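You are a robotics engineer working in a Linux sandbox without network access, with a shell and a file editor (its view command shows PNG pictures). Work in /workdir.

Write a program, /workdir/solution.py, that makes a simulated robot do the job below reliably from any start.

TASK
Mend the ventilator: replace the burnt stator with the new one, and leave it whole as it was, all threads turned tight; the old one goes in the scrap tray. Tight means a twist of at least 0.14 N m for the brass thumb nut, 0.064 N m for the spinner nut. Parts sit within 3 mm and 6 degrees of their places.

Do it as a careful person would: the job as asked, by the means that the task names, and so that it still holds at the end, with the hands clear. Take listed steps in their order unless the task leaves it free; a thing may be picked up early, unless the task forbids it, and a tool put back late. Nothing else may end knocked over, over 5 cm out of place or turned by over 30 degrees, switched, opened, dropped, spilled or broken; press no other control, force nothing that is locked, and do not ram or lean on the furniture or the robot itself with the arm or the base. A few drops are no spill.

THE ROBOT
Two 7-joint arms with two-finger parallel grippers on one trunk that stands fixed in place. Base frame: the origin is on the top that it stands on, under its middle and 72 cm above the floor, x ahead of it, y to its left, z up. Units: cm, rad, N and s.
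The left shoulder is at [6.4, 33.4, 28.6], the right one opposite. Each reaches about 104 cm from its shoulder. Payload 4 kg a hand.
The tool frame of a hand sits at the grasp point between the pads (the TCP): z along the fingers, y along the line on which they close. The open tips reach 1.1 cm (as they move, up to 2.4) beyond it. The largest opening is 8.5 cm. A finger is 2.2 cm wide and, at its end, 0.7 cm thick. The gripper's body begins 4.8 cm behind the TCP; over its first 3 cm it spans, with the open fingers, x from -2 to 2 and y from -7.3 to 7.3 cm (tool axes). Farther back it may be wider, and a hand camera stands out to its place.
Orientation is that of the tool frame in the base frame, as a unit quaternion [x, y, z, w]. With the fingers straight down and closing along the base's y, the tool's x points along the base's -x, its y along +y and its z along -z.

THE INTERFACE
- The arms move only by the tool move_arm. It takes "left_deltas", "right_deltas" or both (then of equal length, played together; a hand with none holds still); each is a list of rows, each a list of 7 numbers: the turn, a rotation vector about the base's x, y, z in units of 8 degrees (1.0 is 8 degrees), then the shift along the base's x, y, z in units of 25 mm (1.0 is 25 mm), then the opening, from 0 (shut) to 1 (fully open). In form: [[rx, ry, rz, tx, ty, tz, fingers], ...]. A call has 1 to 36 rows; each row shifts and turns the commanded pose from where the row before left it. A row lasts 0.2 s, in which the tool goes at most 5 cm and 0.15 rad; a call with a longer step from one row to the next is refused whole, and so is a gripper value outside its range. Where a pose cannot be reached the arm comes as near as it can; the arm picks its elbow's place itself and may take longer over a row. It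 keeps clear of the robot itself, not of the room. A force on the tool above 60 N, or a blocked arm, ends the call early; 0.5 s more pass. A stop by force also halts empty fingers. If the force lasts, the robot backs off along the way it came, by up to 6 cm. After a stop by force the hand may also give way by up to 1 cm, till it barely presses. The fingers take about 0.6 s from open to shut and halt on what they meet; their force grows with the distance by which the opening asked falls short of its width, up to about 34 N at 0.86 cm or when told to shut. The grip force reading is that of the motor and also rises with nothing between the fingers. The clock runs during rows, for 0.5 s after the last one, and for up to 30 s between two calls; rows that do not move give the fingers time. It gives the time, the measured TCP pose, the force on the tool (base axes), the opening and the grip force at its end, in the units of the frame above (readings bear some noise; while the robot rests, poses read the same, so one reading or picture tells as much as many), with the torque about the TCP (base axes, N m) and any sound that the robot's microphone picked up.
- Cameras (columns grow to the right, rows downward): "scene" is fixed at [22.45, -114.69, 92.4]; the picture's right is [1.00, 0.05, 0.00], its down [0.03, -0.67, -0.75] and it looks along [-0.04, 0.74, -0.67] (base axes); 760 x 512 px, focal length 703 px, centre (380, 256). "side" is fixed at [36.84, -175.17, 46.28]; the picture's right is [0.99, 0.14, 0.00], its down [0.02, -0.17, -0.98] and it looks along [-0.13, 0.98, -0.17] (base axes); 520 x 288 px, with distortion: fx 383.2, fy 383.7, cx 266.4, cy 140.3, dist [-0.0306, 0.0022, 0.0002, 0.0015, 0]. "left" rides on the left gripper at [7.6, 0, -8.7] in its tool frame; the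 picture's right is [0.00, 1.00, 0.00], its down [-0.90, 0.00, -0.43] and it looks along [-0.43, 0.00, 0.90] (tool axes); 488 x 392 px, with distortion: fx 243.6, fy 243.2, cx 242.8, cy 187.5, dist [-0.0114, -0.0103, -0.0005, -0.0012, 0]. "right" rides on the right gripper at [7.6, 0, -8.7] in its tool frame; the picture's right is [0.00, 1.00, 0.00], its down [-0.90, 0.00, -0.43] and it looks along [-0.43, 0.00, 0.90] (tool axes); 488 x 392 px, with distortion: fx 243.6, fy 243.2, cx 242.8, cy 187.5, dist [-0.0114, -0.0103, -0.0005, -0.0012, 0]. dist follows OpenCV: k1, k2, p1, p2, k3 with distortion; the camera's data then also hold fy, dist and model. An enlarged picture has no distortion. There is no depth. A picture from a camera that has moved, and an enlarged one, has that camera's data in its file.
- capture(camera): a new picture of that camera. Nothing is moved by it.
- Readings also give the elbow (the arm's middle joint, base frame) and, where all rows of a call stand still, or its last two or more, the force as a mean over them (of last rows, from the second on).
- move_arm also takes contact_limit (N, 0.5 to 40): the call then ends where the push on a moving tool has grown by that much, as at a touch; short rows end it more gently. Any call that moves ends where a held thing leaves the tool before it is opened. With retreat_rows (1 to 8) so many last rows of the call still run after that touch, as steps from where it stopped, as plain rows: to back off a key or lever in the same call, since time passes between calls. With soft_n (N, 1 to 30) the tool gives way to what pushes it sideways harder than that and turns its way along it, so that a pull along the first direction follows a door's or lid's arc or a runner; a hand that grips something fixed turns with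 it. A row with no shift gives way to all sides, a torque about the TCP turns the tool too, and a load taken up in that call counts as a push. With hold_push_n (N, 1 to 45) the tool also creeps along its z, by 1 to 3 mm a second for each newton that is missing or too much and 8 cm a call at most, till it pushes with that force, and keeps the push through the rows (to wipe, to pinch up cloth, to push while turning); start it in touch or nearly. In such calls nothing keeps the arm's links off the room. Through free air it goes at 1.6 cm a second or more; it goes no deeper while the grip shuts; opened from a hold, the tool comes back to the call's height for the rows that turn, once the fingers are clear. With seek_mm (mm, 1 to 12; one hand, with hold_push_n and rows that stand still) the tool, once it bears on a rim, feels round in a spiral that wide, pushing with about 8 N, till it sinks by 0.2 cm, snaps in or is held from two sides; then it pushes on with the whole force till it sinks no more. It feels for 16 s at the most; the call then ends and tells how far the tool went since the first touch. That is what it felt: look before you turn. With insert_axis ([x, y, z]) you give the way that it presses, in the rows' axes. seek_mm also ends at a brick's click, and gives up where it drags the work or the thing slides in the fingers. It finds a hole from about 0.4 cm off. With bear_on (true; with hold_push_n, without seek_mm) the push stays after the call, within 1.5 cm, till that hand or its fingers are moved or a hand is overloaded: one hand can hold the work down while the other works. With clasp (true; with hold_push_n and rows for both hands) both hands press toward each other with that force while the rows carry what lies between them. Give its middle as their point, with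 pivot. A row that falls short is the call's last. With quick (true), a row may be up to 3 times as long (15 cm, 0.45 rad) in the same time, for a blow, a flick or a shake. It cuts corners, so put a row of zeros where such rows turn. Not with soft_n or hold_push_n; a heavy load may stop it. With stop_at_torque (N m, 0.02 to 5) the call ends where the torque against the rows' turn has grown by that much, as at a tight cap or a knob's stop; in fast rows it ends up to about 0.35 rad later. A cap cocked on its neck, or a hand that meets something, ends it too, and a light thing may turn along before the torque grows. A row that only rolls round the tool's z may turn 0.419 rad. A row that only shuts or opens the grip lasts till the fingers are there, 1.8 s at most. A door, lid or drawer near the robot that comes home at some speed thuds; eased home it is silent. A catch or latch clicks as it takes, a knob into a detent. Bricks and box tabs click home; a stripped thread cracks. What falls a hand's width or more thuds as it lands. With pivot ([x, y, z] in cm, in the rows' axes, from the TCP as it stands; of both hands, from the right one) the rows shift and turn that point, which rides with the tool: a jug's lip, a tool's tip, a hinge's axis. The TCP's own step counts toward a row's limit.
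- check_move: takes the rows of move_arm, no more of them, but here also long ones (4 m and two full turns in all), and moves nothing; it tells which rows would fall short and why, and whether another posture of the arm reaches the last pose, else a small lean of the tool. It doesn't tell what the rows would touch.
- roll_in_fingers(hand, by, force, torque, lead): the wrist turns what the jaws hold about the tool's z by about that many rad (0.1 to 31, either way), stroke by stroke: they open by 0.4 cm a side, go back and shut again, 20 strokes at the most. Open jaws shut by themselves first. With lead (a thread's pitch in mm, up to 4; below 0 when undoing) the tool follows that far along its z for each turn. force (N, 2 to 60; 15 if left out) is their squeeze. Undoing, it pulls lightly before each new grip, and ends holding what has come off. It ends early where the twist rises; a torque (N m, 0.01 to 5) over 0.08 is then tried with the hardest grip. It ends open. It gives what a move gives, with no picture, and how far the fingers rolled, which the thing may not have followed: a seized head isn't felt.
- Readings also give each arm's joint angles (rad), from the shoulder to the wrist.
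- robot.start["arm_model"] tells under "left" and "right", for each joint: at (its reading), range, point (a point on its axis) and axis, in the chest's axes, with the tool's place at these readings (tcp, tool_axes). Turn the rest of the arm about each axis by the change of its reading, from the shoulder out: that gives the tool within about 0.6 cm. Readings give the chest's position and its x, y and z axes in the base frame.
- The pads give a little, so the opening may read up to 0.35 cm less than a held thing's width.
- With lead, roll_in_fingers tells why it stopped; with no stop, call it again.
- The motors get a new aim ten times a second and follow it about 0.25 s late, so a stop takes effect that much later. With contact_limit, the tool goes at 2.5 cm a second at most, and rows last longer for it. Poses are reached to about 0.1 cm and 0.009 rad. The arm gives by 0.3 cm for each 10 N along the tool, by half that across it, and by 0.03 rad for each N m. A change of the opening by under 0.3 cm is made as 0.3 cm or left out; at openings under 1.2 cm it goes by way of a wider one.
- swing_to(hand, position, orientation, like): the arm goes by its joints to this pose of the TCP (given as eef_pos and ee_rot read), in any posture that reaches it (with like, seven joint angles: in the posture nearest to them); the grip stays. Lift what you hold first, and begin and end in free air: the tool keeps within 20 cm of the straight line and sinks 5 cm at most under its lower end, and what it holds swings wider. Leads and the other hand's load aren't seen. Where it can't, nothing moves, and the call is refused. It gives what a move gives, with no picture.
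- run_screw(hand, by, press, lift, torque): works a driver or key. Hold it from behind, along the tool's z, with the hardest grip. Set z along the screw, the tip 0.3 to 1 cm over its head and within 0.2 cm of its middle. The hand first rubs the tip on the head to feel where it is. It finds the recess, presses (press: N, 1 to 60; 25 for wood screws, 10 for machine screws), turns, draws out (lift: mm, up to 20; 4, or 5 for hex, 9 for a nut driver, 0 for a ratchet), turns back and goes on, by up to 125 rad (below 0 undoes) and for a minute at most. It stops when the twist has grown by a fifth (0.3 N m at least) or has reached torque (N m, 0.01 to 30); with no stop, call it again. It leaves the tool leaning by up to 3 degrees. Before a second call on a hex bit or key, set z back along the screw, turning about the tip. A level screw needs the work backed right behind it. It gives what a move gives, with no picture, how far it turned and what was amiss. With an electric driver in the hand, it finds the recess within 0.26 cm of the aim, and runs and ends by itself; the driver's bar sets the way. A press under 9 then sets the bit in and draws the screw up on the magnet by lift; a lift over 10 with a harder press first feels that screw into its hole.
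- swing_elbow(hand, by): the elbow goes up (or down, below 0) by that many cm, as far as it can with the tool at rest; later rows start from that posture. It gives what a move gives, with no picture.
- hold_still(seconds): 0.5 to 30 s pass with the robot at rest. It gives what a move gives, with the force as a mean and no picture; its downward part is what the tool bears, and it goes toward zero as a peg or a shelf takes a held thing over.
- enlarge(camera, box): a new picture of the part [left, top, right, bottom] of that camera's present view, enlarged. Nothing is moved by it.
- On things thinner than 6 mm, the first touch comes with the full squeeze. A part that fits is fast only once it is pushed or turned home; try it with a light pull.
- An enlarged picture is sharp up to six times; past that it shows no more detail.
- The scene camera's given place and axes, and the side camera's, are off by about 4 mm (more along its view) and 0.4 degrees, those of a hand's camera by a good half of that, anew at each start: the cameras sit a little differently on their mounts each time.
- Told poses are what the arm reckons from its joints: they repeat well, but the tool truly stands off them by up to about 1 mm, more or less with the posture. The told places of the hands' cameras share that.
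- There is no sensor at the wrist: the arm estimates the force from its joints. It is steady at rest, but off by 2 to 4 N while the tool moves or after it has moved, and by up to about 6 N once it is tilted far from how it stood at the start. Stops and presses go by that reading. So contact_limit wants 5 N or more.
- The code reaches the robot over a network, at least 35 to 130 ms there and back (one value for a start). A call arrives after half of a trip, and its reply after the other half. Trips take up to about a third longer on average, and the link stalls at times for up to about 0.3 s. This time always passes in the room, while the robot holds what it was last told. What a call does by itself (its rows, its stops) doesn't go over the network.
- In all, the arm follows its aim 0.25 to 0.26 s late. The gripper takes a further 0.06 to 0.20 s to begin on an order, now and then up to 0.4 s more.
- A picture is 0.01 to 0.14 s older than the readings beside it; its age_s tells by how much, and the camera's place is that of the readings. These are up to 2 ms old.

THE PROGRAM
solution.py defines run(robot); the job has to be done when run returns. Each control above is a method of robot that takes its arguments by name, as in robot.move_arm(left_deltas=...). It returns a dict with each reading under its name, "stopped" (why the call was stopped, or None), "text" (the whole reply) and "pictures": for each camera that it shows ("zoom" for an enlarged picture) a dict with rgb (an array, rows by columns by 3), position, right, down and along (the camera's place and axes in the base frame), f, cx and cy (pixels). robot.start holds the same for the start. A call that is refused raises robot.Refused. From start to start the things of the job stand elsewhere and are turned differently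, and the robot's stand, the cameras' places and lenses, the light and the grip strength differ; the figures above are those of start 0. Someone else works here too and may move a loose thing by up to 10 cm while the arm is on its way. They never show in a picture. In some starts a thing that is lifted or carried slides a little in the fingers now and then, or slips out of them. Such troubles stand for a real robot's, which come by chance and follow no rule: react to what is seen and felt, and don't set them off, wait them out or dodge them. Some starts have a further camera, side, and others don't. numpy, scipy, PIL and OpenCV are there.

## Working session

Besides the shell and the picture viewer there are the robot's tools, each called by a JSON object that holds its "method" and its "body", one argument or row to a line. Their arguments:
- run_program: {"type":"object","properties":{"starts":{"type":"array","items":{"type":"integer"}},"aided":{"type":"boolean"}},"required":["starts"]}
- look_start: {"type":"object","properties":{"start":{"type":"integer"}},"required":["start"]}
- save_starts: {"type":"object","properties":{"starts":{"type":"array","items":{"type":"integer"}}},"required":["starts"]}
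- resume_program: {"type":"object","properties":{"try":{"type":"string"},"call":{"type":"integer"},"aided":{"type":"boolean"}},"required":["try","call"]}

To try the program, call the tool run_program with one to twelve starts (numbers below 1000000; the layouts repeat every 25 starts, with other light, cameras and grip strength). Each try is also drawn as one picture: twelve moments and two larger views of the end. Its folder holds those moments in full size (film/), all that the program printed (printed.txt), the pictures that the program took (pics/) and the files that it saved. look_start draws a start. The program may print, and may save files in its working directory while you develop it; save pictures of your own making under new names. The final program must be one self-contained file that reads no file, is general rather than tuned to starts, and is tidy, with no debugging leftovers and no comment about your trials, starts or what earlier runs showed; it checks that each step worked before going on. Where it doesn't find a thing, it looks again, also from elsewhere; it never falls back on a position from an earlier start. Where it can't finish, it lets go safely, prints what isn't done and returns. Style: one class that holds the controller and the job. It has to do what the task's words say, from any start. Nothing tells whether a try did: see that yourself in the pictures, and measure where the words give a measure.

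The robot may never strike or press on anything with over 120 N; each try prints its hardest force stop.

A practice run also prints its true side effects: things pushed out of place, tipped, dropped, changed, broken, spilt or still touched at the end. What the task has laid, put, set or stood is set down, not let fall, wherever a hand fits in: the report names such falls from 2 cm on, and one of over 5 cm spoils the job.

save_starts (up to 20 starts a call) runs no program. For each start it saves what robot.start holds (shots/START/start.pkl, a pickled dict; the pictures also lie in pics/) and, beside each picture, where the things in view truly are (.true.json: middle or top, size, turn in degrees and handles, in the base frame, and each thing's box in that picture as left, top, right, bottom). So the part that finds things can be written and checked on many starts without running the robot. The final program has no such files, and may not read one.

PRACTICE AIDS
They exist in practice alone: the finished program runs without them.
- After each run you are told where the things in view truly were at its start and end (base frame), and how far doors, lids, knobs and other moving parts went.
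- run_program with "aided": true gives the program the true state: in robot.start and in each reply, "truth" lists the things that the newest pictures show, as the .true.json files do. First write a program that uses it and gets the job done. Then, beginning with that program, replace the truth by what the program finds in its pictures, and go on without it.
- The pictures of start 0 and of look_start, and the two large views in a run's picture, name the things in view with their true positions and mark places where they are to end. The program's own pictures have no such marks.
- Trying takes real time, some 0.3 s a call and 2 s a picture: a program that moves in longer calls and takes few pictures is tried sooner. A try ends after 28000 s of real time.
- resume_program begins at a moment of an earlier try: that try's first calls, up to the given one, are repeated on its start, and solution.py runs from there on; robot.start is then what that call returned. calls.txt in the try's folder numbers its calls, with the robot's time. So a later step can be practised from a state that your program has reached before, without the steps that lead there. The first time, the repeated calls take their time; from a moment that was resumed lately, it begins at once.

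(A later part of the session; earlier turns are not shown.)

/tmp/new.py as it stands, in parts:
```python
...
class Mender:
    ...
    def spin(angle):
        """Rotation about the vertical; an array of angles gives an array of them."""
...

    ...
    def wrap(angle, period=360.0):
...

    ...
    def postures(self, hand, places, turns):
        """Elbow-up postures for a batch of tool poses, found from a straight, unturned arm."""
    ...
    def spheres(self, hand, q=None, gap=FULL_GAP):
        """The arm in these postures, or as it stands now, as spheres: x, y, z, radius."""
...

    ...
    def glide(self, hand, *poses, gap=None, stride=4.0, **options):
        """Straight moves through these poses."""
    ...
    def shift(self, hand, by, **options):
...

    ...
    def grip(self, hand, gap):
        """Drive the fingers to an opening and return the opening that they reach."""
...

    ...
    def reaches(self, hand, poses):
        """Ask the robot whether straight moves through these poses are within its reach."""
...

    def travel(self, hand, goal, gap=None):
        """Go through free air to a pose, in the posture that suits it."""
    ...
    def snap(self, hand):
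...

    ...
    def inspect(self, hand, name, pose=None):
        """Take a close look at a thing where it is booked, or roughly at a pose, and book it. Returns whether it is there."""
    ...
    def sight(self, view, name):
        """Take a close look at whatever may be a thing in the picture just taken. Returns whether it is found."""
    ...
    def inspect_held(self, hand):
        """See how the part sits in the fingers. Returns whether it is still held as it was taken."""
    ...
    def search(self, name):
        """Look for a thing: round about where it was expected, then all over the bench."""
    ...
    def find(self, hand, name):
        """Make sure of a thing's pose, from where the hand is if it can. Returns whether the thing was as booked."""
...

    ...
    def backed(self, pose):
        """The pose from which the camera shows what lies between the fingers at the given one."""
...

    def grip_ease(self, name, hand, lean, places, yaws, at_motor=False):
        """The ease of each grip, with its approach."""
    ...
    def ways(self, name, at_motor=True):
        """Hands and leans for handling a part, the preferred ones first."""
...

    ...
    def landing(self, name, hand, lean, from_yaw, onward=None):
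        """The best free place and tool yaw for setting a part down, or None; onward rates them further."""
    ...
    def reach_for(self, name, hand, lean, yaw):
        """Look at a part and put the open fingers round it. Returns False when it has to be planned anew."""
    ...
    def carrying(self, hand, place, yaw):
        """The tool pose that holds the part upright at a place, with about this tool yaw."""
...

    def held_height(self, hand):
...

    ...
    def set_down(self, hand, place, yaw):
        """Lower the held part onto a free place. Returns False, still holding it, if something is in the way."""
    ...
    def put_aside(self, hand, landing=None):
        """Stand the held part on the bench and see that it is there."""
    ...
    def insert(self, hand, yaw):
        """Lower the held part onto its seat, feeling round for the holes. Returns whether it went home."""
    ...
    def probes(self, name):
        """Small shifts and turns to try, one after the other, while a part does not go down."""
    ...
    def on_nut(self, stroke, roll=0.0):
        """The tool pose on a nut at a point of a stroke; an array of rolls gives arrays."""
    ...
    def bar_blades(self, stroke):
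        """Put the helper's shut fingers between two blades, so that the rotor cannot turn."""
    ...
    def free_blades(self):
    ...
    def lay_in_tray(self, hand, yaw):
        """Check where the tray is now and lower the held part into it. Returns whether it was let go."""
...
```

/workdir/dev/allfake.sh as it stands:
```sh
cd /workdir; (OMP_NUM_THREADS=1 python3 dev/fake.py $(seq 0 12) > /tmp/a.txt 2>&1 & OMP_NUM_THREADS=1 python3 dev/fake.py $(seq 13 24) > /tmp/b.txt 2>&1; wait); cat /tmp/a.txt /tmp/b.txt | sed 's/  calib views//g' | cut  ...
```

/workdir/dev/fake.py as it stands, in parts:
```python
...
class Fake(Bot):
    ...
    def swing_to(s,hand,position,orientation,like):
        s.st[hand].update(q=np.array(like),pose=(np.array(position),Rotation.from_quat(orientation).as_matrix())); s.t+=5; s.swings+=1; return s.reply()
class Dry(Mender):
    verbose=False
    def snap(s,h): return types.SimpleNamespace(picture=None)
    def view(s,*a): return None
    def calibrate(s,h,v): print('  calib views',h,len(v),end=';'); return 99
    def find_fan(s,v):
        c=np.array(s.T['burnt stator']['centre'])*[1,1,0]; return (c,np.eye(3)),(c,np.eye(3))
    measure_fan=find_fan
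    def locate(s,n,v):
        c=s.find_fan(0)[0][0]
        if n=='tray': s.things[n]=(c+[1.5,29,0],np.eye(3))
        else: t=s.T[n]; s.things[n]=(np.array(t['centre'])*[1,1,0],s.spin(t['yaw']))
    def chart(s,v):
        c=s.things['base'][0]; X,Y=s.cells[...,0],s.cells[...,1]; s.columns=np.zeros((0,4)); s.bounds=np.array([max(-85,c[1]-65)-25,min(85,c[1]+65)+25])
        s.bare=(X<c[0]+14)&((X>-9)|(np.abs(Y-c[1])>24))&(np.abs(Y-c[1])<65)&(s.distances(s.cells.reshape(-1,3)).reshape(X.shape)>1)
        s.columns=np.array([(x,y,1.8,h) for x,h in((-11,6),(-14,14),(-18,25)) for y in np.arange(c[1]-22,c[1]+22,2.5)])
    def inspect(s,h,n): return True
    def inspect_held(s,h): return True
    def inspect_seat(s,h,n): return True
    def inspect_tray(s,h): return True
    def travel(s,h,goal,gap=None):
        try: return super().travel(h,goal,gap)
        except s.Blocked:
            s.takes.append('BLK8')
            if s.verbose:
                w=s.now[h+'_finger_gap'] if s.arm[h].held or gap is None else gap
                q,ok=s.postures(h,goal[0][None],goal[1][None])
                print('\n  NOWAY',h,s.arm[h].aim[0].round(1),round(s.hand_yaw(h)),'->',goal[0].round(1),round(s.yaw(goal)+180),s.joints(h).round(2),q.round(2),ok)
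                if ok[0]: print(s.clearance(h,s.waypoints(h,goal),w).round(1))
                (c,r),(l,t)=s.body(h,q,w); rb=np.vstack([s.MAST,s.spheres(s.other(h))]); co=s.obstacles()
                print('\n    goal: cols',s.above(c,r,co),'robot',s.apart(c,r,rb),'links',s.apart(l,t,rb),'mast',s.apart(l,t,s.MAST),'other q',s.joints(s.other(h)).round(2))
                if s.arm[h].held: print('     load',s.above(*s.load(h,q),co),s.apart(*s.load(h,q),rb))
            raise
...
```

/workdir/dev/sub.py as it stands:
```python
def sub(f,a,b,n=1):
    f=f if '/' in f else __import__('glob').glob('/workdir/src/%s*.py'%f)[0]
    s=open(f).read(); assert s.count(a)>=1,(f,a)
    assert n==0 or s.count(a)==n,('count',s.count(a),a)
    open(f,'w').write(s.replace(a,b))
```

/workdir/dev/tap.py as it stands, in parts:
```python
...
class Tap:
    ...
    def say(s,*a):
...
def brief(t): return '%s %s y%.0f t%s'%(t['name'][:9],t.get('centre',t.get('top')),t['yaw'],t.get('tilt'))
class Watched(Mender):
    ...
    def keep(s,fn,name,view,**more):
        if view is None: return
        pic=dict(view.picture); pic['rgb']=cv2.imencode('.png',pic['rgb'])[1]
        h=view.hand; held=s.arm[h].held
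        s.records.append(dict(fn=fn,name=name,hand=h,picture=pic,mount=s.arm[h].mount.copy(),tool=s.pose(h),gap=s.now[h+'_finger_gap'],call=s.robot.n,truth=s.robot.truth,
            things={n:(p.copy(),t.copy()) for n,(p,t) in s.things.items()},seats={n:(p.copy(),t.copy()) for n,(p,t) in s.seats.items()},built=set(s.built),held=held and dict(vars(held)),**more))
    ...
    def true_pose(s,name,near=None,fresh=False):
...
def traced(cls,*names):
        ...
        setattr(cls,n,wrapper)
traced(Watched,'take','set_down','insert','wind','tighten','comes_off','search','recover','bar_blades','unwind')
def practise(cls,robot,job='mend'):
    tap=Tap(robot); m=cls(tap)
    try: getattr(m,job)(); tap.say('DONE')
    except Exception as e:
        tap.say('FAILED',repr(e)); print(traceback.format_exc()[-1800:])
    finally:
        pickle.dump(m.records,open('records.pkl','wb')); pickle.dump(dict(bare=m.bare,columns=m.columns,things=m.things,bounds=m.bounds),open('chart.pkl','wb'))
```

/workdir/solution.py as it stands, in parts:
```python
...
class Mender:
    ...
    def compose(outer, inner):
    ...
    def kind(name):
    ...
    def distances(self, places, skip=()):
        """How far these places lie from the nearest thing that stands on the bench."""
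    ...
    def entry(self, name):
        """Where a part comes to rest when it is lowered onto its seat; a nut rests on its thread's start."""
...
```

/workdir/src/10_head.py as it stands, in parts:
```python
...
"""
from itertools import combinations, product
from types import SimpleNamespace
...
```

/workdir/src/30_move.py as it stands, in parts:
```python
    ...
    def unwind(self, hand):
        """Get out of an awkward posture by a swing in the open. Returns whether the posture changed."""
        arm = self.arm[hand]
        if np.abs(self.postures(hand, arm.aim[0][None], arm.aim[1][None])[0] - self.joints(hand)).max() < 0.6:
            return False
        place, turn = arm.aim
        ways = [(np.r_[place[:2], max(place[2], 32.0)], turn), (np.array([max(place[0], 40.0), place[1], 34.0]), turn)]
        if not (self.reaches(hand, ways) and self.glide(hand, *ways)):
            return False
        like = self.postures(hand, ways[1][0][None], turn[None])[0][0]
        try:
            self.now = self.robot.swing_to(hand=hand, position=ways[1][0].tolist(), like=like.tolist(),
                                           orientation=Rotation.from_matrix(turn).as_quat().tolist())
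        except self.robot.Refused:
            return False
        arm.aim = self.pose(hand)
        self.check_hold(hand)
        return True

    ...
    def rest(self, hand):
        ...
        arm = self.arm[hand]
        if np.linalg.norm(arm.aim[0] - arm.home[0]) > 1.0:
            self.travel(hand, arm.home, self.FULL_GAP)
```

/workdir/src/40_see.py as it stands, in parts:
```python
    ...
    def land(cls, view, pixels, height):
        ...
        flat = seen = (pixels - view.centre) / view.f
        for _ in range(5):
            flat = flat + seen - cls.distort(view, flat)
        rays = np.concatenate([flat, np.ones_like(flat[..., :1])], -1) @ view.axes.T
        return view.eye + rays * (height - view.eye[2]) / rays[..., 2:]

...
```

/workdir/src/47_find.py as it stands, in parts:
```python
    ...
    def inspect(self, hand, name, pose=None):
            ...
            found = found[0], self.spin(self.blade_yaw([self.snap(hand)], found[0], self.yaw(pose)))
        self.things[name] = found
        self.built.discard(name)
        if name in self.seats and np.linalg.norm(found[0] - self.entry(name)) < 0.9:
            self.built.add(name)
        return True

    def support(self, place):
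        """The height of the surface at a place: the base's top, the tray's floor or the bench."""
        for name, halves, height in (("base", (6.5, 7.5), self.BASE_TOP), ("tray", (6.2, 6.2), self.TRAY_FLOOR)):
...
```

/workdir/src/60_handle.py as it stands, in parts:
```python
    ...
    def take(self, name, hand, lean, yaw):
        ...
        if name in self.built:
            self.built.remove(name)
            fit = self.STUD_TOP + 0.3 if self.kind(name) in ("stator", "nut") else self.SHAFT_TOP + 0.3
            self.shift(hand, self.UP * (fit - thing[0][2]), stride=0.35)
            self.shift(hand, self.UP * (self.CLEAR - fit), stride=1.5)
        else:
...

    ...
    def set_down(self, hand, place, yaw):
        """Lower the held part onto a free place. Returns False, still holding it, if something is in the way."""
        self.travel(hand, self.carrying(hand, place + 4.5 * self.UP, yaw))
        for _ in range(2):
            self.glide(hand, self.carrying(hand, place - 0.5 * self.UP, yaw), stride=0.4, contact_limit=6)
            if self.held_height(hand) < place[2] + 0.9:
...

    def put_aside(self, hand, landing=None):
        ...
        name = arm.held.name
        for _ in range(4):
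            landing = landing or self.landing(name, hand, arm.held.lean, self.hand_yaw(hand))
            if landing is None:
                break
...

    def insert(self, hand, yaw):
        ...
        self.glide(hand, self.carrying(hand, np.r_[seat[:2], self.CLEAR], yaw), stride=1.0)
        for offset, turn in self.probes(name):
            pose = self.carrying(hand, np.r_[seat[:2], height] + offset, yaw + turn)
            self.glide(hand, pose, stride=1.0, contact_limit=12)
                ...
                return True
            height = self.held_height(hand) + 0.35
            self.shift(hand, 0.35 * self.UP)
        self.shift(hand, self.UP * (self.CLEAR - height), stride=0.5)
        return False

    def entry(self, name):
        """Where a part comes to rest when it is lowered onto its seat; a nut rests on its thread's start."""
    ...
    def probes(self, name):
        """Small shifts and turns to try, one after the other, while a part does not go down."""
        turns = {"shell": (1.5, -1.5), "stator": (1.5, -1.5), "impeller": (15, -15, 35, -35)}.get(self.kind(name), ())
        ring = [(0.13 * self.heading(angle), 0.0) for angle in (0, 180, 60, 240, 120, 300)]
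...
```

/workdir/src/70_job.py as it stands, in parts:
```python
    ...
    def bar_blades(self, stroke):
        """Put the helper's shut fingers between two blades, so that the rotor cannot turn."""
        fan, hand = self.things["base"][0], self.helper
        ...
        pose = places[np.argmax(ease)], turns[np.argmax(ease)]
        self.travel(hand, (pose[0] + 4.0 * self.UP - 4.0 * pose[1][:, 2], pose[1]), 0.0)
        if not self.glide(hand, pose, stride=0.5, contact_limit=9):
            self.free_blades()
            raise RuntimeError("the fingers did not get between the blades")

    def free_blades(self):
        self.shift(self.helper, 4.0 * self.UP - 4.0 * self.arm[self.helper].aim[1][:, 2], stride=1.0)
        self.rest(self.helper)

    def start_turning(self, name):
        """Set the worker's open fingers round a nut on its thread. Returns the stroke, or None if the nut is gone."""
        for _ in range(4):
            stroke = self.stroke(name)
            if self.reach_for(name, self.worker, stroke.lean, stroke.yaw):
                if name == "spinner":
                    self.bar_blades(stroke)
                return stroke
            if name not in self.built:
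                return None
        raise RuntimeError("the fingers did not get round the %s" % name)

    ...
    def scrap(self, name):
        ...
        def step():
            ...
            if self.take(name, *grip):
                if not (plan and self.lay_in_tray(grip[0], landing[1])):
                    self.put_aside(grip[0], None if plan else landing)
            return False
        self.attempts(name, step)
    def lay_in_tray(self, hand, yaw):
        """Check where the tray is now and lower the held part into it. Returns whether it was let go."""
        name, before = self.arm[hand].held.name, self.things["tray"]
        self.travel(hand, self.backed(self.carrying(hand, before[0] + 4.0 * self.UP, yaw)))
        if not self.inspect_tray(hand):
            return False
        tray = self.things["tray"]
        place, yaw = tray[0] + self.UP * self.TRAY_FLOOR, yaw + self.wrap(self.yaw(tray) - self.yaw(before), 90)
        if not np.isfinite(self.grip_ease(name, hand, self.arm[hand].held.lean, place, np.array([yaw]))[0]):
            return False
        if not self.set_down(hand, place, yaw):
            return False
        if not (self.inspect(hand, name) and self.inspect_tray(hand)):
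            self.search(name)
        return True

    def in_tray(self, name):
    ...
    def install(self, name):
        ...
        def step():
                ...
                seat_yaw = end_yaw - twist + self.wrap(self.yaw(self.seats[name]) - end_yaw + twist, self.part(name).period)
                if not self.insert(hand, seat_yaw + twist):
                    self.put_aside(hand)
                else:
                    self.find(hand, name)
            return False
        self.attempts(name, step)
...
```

```bash
cd /workdir/dev && cp -r ../src /workdir/dev/src_bak1 && python3 - <<'E'
from sub import sub
sub('30','''        if not (self.reaches(hand, ways) and self.glide(hand, *ways)):
            return False
        like = self.postures(hand, ways[1][0][None], turn[None])[0][0]
        try:
            self.now = self.robot.swing_to(hand=hand, position=ways[1][0].tolist(), like=like.tolist(),
                                           orientation=Rotation.from_matrix(turn).as_quat().tolist())
''','''        return self.reaches(hand, ways) and self.glide(hand, *ways) and self.swing(hand)

    def swing(self, hand):
        """Change to the usual posture for the present pose, which lies in the open. Returns whether it was done."""
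        arm = self.arm[hand]
        like = self.postures(hand, arm.aim[0][None], arm.aim[1][None])[0][0]
        try:
            self.now = self.robot.swing_to(hand=hand, position=arm.aim[0].tolist(), like=like.tolist(),
                                           orientation=Rotation.from_matrix(arm.aim[1]).as_quat().tolist())
''')
sub('30','''            self.travel(hand, arm.home, self.FULL_GAP)
''','''            self.travel(hand, arm.home, self.FULL_GAP)
            if np.abs(self.spheres(hand) - arm.resting).max() > 3.0:
                self.swing(hand)
''')
sub('70','''        """Check where the tray is now and lower the held part into it. Returns whether it was let go."""
        name, before = self.arm[hand].held.name, self.things["tray"]
        self.travel(hand, self.backed(self.carrying(hand, before[0] + 4.0 * self.UP, yaw)))
        if not self.inspect_tray(hand):
            return False
        tray = self.things["tray"]
        place, yaw = tray[0] + self.UP * self.TRAY_FLOOR, yaw + self.wrap(self.yaw(tray) - self.yaw(before), 90)
        if not np.isfinite(self.grip_ease(name, hand, self.arm[hand].held.lean, place, np.array([yaw]))[0]):
            return False
        if not self.set_down(hand, place, yaw):
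            return False
        if not (self.inspect(hand, name) and self.inspect_tray(hand)):
            self.search(name)
        return True
''','''        """Check where the tray is now and lower the held part into it; failing that, stand it on the bench."""
        held, before = self.arm[hand].held, self.things["tray"]
        self.travel(hand, self.carrying(hand, before[0] + self.UP * (self.TRAY_FLOOR + 4.5), yaw))
        if self.inspect(hand, "tray") or self.sight(self.snap(hand), "tray"):
            tray = self.things["tray"]
            place, yaw = tray[0] + self.UP * self.TRAY_FLOOR, yaw + self.wrap(self.yaw(tray) - self.yaw(before), 90)
            if np.isfinite(self.grip_ease(held.name, hand, held.lean, place, np.array([yaw]))[0]):
                if self.set_down(hand, place, yaw):
                    self.find(hand, held.name)
                    return
        self.put_aside(hand)
        self.search("tray")
''')
sub('70','''                if not (plan and self.lay_in_tray(grip[0], landing[1])):
                    self.put_aside(grip[0], None if plan else landing)
''','''                if plan:
                    self.lay_in_tray(grip[0], landing[1])
                else:
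                    self.put_aside(grip[0], landing)
''')
sub('60','''        self.travel(hand, self.carrying(hand, place + 4.5 * self.UP, yaw))
        for _ in range(2):
''','''        hover = self.carrying(hand, place + 4.5 * self.UP, yaw)
        if np.linalg.norm(hover[0] - self.arm[hand].aim[0]) > 1.0:
            self.travel(hand, hover)
        self.inspect_held(hand)
        self.glide(hand, self.carrying(hand, place + 3.5 * self.UP, yaw), stride=1.0, contact_limit=9)
        for _ in range(2):
''')
sub('60','''            self.built.remove(name)
            fit =''','''            self.built.remove(name)
            if name == "impeller":
                self.seats[name] = self.seats[name][0], thing[1] @ self.spin(0.6 * self.KEY_PLAY)
            fit =''')
sub('60','''        for offset, turn in self.probes(name):
            pose =''','''        for count, (offset, turn) in enumerate(self.probes(name)):
            if count % 4 == 1 and not self.inspect_held(hand):
                break
            pose =''')
sub('60','"impeller": (15, -15, 35, -35)}','"impeller": (20, -20, 45, -45)}')
sub('70','''                if not self.insert(hand, seat_yaw + twist):
                    self.put_aside(hand)
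                else:
                    self.find(hand, name)
''','''                if self.insert(hand, seat_yaw + twist):
                    self.find(hand, name)
                else:
                    self.put_aside(hand)
''')
sub('60','''            height = self.held_height(hand) + 0.35
            self.shift(hand, 0.35 * self.UP)
        self.shift''','''            height = self.held_height(hand) + 0.35
            self.shift(hand, 0.35 * self.UP)
        else:
            if name == "impeller":
                self.seats[name] = self.seats[name][0], self.seats[name][1] @ self.spin(120.0)
        self.shift''')
sub('70','''            stroke = self.stroke(name)
            if self.reach_for(name, self.worker, stroke.lean, stroke.yaw):
                if name == "spinner":
                    self.bar_blades(stroke)
                return stroke
''','''            stroke = self.stroke(name)
            with suppress(self.Blocked):
                if self.reach_for(name, self.worker, stroke.lean, stroke.yaw):
                    if name != "spinner" or self.bar_blades(stroke):
                        return stroke
                    self.glide(self.worker, self.backed(self.on_nut(stroke)), stride=1.5)
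''')
sub('70','''        self.travel(hand, (pose[0] + 4.0 * self.UP - 4.0 * pose[1][:, 2], pose[1]), 0.0)
        if not self.glide(hand, pose, stride=0.5, contact_limit=9):
            self.free_blades()
            raise RuntimeError("the fingers did not get between the blades")
''','''        try:
            self.travel(hand, (pose[0] + 4.0 * self.UP - 4.0 * pose[1][:, 2], pose[1]), 0.0)
        except self.Blocked:
            self.arm[hand].barred.append(pose)
            return False
        if self.glide(hand, pose, stride=0.5, contact_limit=9):
            return True
        self.free_blades()
        return False
''')
sub('70','''so that the rotor cannot turn."""''','''so that the rotor cannot turn. Returns whether they are there."""''')
sub('70','''        for _ in range(4):
            stroke = self.stroke(name)
''','''        for _ in range(5):
            stroke = self.stroke(name)
''')
sub('10','from itertools import','from contextlib import suppress\nfrom itertools import')
E
grep -n "locate\|look(\|overlook(\|inspect_tray" ../src/*.py
```

```text
(no output)
```

```bash
cd /workdir/dev && python3 - <<'E'
from sub import sub
sub('47','''        if name == "impeller":
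            found = found[0], self.spin(self.blade_yaw([self.snap(hand)], found[0], self.yaw(pose)))
        self.things[name] = found
        self.built.discard(name)
        if name in self.seats and np.linalg.norm(found[0] - self.entry(name)) < 0.9:
            self.built.add(name)
''','''        self.things[name] = found
        self.built.discard(name)
        if name in self.seats and np.linalg.norm(found[0] - self.entry(name)) < 0.9:
            self.built.add(name)
        if name == "impeller" or name == "spinner" and name in self.built:
            place, yaw = self.things["impeller"][0], self.yaw(self.things["impeller"])
            self.things["impeller"] = place, self.spin(self.blade_yaw([self.snap(hand)], place, yaw))
''')
sub('/workdir/dev/tap.py',"cv2.imencode('.png',pic['rgb'])[1]","cv2.imencode('.jpg',pic['rgb'],[cv2.IMWRITE_JPEG_QUALITY,96,cv2.IMWRITE_JPEG_SAMPLING_FACTOR,cv2.IMWRITE_JPEG_SAMPLING_FACTOR_444])[1]")
sub('/workdir/dev/tap.py',"mount=s.arm[h].mount.copy(),","mount=s.arm[h].mount.copy(),tint=s.arm[h].tint.copy(),")
sub('/workdir/dev/tap.py',"traced(Watched,'take','set_down','insert','wind','tighten','comes_off','search','recover','bar_blades','unwind')","traced(Watched,'take','set_down','insert','wind','tighten','comes_off','search','recover','bar_blades','unwind','swing')")
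sub('/workdir/dev/tap.py',"things=m.things,bounds=m.bounds)","things=m.things,bounds=m.bounds,front=m.front,seats=m.seats,built=m.built)")
s=open('fake.py').read()
a=s.index('class Dry(Mender):'); b=s.index('    def travel(s,h,goal')
s=s[:a]+'''class Dry(Mender):
    verbose=False
    def snap(s,h): return types.SimpleNamespace(picture=None,hand=h)
    def view(s,*a): return types.SimpleNamespace(picture=None,hand=a[1])
    def tints(s,v): return np.zeros((3,2,2))
    def bench_mask(s,v): return np.zeros((2,2))
    def calibrate(s,h,v): print('  calib views',h,len(v),end=';'); return 99
    def fan(s): return np.array(s.T['burnt stator']['centre'])*[1,1,0]
    def blobs(s,v,n,height=0): return [(1,s.fan().tolist())]
    def fit(s,views,shape,pose,*a): return pose,0.9
    def blade_yaw(s,v,p,near): return near
    def sight(s,v,n):
        if n=='tray': s.things[n]=(s.fan()+[1.5,29,0],np.eye(3))
        elif n not in s.things: t=s.T[n]; s.things[n]=(np.array(t['centre'])*[1,1,0],s.spin(t['yaw']))
        return True
    def chart(s,v):
        c=s.things['base'][0]; X,Y=s.cells[...,0],s.cells[...,1]; s.columns=np.zeros((0,4)); s.bounds=np.array([max(-85,c[1]-65)-25,min(85,c[1]+65)+25]); s.front=c[0]+14
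        s.bare=(X<c[0]+14)&((X>-9)|(np.abs(Y-c[1])>24))&(np.abs(Y-c[1])<65)&(s.distances(s.cells.reshape(-1,3)).reshape(X.shape)>1)
        s.columns=np.array([(x,y,1.8,h) for x,h in((-11,6),(-14,14),(-18,25)) for y in np.arange(c[1]-22,c[1]+22,2.5)])
    def inspect(s,h,n,pose=None): return True
    def inspect_held(s,h): return True
    def inspect_seat(s,h,n): return True
'''+s[b:]
open('fake.py','w').write(s)
E
cat > aid.py <<'E'
class Checked(Watched):
    "the real program; the truth is only compared and logged"
    ctx=None; last=None
    def zoom(s,h,middle,radius):
        v=super().zoom(h,middle,radius); s.keep(s.ctx[0],s.ctx[1],v,guess=s.ctx[2]); return v
    def fit(s,*a):
        r=super().fit(*a); s.last=round(float(r[1]),2); return r
    def versus(s,name,pose):
        t=s.true_pose(name,pose[0],True)
        if not t: return 'no truth'
        per={'stator':90,'shell':180,'impeller':360,'tray':90}.get(s.kind(name))
        return 'err %s %s tilt %s'%((pose[0]-t[0]).round(2).tolist(),round(s.wrap(s.yaw(pose)-s.yaw(t),per),1) if per else '',t[2].get('tilt'))
    def inspect(s,h,name,pose=None):
        guess=pose or s.things[name]; s.ctx=('inspect',name,guess); r=super().inspect(h,name,pose); p=s.things[name] if r else guess
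        s.robot.say('   inspect' if pose is None else '   try',name,r,s.last,p[0].round(2).tolist(),s.versus(name,p),'built' if name in s.built else '','rec',len(s.records)-1); return r
    def inspect_held(s,h):
        held=s.arm[h].held; p0=s.compose(s.pose(h),held.pose); s.ctx=('held',held.name,p0); r=super().inspect_held(h); p=s.compose(s.pose(h),held.pose)
        s.robot.say('   held',held.name,r,s.last,'moved',(p[0]-p0[0]).round(2).tolist(),'tilt %.1f'%np.degrees(np.arccos(min(1,p[1][2,2]))),s.versus(held.name,p),'rec',len(s.records)-1); return r
    def inspect_seat(s,h,name):
        s.ctx=('seat',name,s.seats[name]); super().inspect_seat(h,name); t=s.true_pose('rear',None,True); off=s.STUDS.get(name,np.zeros(3))
        s.robot.say('   seat',name,s.last,t and ('err',(s.seats[name][0]-t[0]-t[1]@off)[:2].round(2).tolist()),round(s.yaw(s.seats[name]),1),[brief(t) for t in s.robot.truth if 'rear' in t['name'] or 'rotor' in t['name']])
    def survey(s):
        super().survey()
        s.robot.say('survey',s.worker,'front',s.front,'bounds',s.bounds,{h:(a.mount.round(2).tolist(),a.tint.round(2).tolist()) for h,a in s.arm.items()},'columns',len(s.columns))
        for n in ('burnt stator','impeller','new stator','tray'):
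            t=s.true_pose(n,s.things[n][0]); s.robot.say('   ',n,s.things[n][0].round(2).tolist(),round(s.yaw(s.things[n]),1),t and (t[0].round(2).tolist(),round(s.yaw(t),1)))
    def recover(s,name):
        s.robot.capture(camera='scene'); s.robot.say('SLIP',name,[brief(t) for t in s.robot.truth]); return super().recover(name)
    def mend(s):
        super().mend(); s.robot.capture(camera='scene'); s.robot.say([brief(t) for t in s.robot.truth])
def run(robot): practise(Checked,robot)
E
cat > mk.sh <<'E'
cd /workdir; cat src/*.py dev/tap.py dev/${1:-aid}.py > solution.py; python3 -m pyflakes solution.py 2>/dev/null; python3 -c "import ast;ast.parse(open('/workdir/solution.py').read())"
E
time bash allfake.sh
```

```text
0 [19.2, -25.0] [6.7, -45.2, 2.2] right 7; left 11; -> ok t 1039 calls 534 swings 3 short 0 elbows 32 cpu 9 takes 14 buror:r-60 newor:r-60
1 [14.2, -10.0] [5.0, -21.4, 2.2] right 7; left 11; -> ok t 1063 calls 521 swings 2 short 0 elbows 36 cpu 7 takes 14 buror:r-60 newor:r-47
2 [19.2, -15.0] [17.6, -30.2, 2.2] right 7; left 11; -> ok t 1010 calls 511 swings 1 short 0 elbows 29 cpu 9 takes 14 buror:r-60 newor:r-60
3 [19.2, 25.0] [1.8, 12.5, 2.2] left 7; right 11; -> ok t 1161 calls 570 swings 3 short 0 elbows 46 cpu 10 takes 17 8stroke(-39,4,84) buror:l-60 newor:r newor:l-60 8stroke(-39,4,84)
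4 [14.2, -10.0] [-2.8, -12.8, 2.2] right 7; left 11; -> ok t 1083 calls 533 swings 2 short 0 elbows 40 cpu 7 takes 14 buror:r-60 newor:l-60
5 [19.2, -25.0] [18.1, -44.1, 2.2] right 7; left 11; -> ok t 1057 calls 529 swings 3 short 0 elbows 34 cpu 9 takes 14 buror:r-60 newor:r-60
6 [19.2, 25.0] [17.4, 8.5, 2.2] left 7; right 11; -> ok t 1060 calls 503 swings 2 short 0 elbows 35 cpu 7 takes 16 8stroke(-39,4,84) buror:l-60 newor:l-60 8stroke(-39,4,84)
7 [14.2, -10.0] [2.8, -21.0, 2.2] right 7; left 11; -> ok t 1075 calls 530 swings 3 short 0 elbows 38 cpu 7 takes 14 buror:r-60 newor:l-47
8 [14.2, -10.0] [18.9, -30.2, 2.2] right 7; left 11; -> ok t 1106 calls 539 swings 3 short 0 elbows 44 cpu 8 takes 14 buror:r-60 newor:r-60
9 [9.2, -15.0] [-6.2, -40.8, 2.2] right 7; left 11; -> ok t 1052 calls 545 swings 2 short 0 elbows 27 cpu 11 takes 14 imper:l-18 buror:r-60 newor:r-60 imper:l-18
10 [19.2, -15.0] [10.3, -43.9, 2.2] right 7; left 11; -> ok t 1039 calls 527 swings 4 short 0 elbows 28 cpu 9 takes 14 buror:r-60 newor:r-60
11 [19.2, -15.0] [19.1, -34.1, 2.2] right 7; left 11; -> ok t 1058 calls 527 swings 4 short 0 elbows 33 cpu 9 takes 14 buror:r-60 newor:r-60
12 [19.2, -25.0] [21.3, -54.1, 2.2] right 7; left 11; -> ok t 1030 calls 524 swings 0 short 0 elbows 30 cpu 9 takes 14 buror:r-60 newor:r-60
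13 [19.2, -15.0] [16.9, -41.5, 2.2] right 7; left 11; -> ok t 1029 calls 535 swings 2 short 0 elbows 32 cpu 9 takes 14 buror:r-60 newor:r-60
14 [19.2, -25.0] [12.4, -45.9, 2.2] right 7; left 11; -> ok t 1047 calls 524 swings 2 short 0 elbows 34 cpu 9 takes 14 buror:r-60 newor:r-60
15 [19.2, -15.0] [18.3, -35.2, 2.2] right 7; left 11; -> ok t 1057 calls 524 swings 3 short 0 elbows 35 cpu 9 takes 14 buror:r-60 newor:r-60
16 [14.2, -10.0] [22.6, -39.3, 2.2] right 7; left 11; -> ok t 1075 calls 528 swings 1 short 0 elbows 39 cpu 8 takes 14 buror:r-60 newor:r-60
17 [19.2, -25.0] [23.2, -63.0, 2.2] right 7; left 11; -> ok t 1035 calls 522 swings 1 short 0 elbows 31 cpu 9 takes 14 buror:r-60 newor:r-60
18 [19.2, -25.0] [25.1, -40.3, 2.2] right 7; left 11; -> ok t 1016 calls 514 swings 1 short 0 elbows 30 cpu 9 takes 14 buror:r-60 newor:r-60
19 [19.2, 25.0] [0.5, 16.2, 2.2] left 7; right 11; -> ok t 1155 calls 560 swings 3 short 0 elbows 48 cpu 9 takes 17 8stroke(-39,4,84) buror:l-60 newor:r newor:l-47 8stroke(-39,4,84)
20 [19.2, -25.0] [22.1, -51.2, 2.2] right 7; left 11; -> ok t 1043 calls 529 swings 2 short 0 elbows 31 cpu 9 takes 14 buror:r-60 newor:r-60
21 [19.2, -15.0] [26.6, -29.2, 2.2] right 7; left 11; -> ok t 1017 calls 513 swings 1 short 0 elbows 31 cpu 9 takes 14 buror:r-60 newor:r-60
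22 [19.2, -25.0] [19.5, -46.5, 2.2] right 7; left 11; -> ok t 1043 calls 522 swings 1 short 0 elbows 33 cpu 10 takes 14 buror:r-60 newor:r-60
23 [14.2, -10.0] [21.7, -28.2, 2.2] right 7; left 11; -> ok t 1080 calls 536 swings 2 short 0 elbows 43 cpu 8 takes 14 buror:r-60 newor:r-60
24 [19.2, 25.0] [4.3, 10.7, 2.2] left 7; right 11; -> ok t 1146 calls 560 swings 1 short 0 elbows 43 cpu 9 takes 17 8stroke(-39,4,84) buror:l-60 newor:r newor:l-60 8stroke(-39,4,84)
real	1m51.119s
user	3m36.935s
sys	0m1.577s
```

```bash
cd /workdir && bash dev/mk.sh
```

```text
(no output)
```

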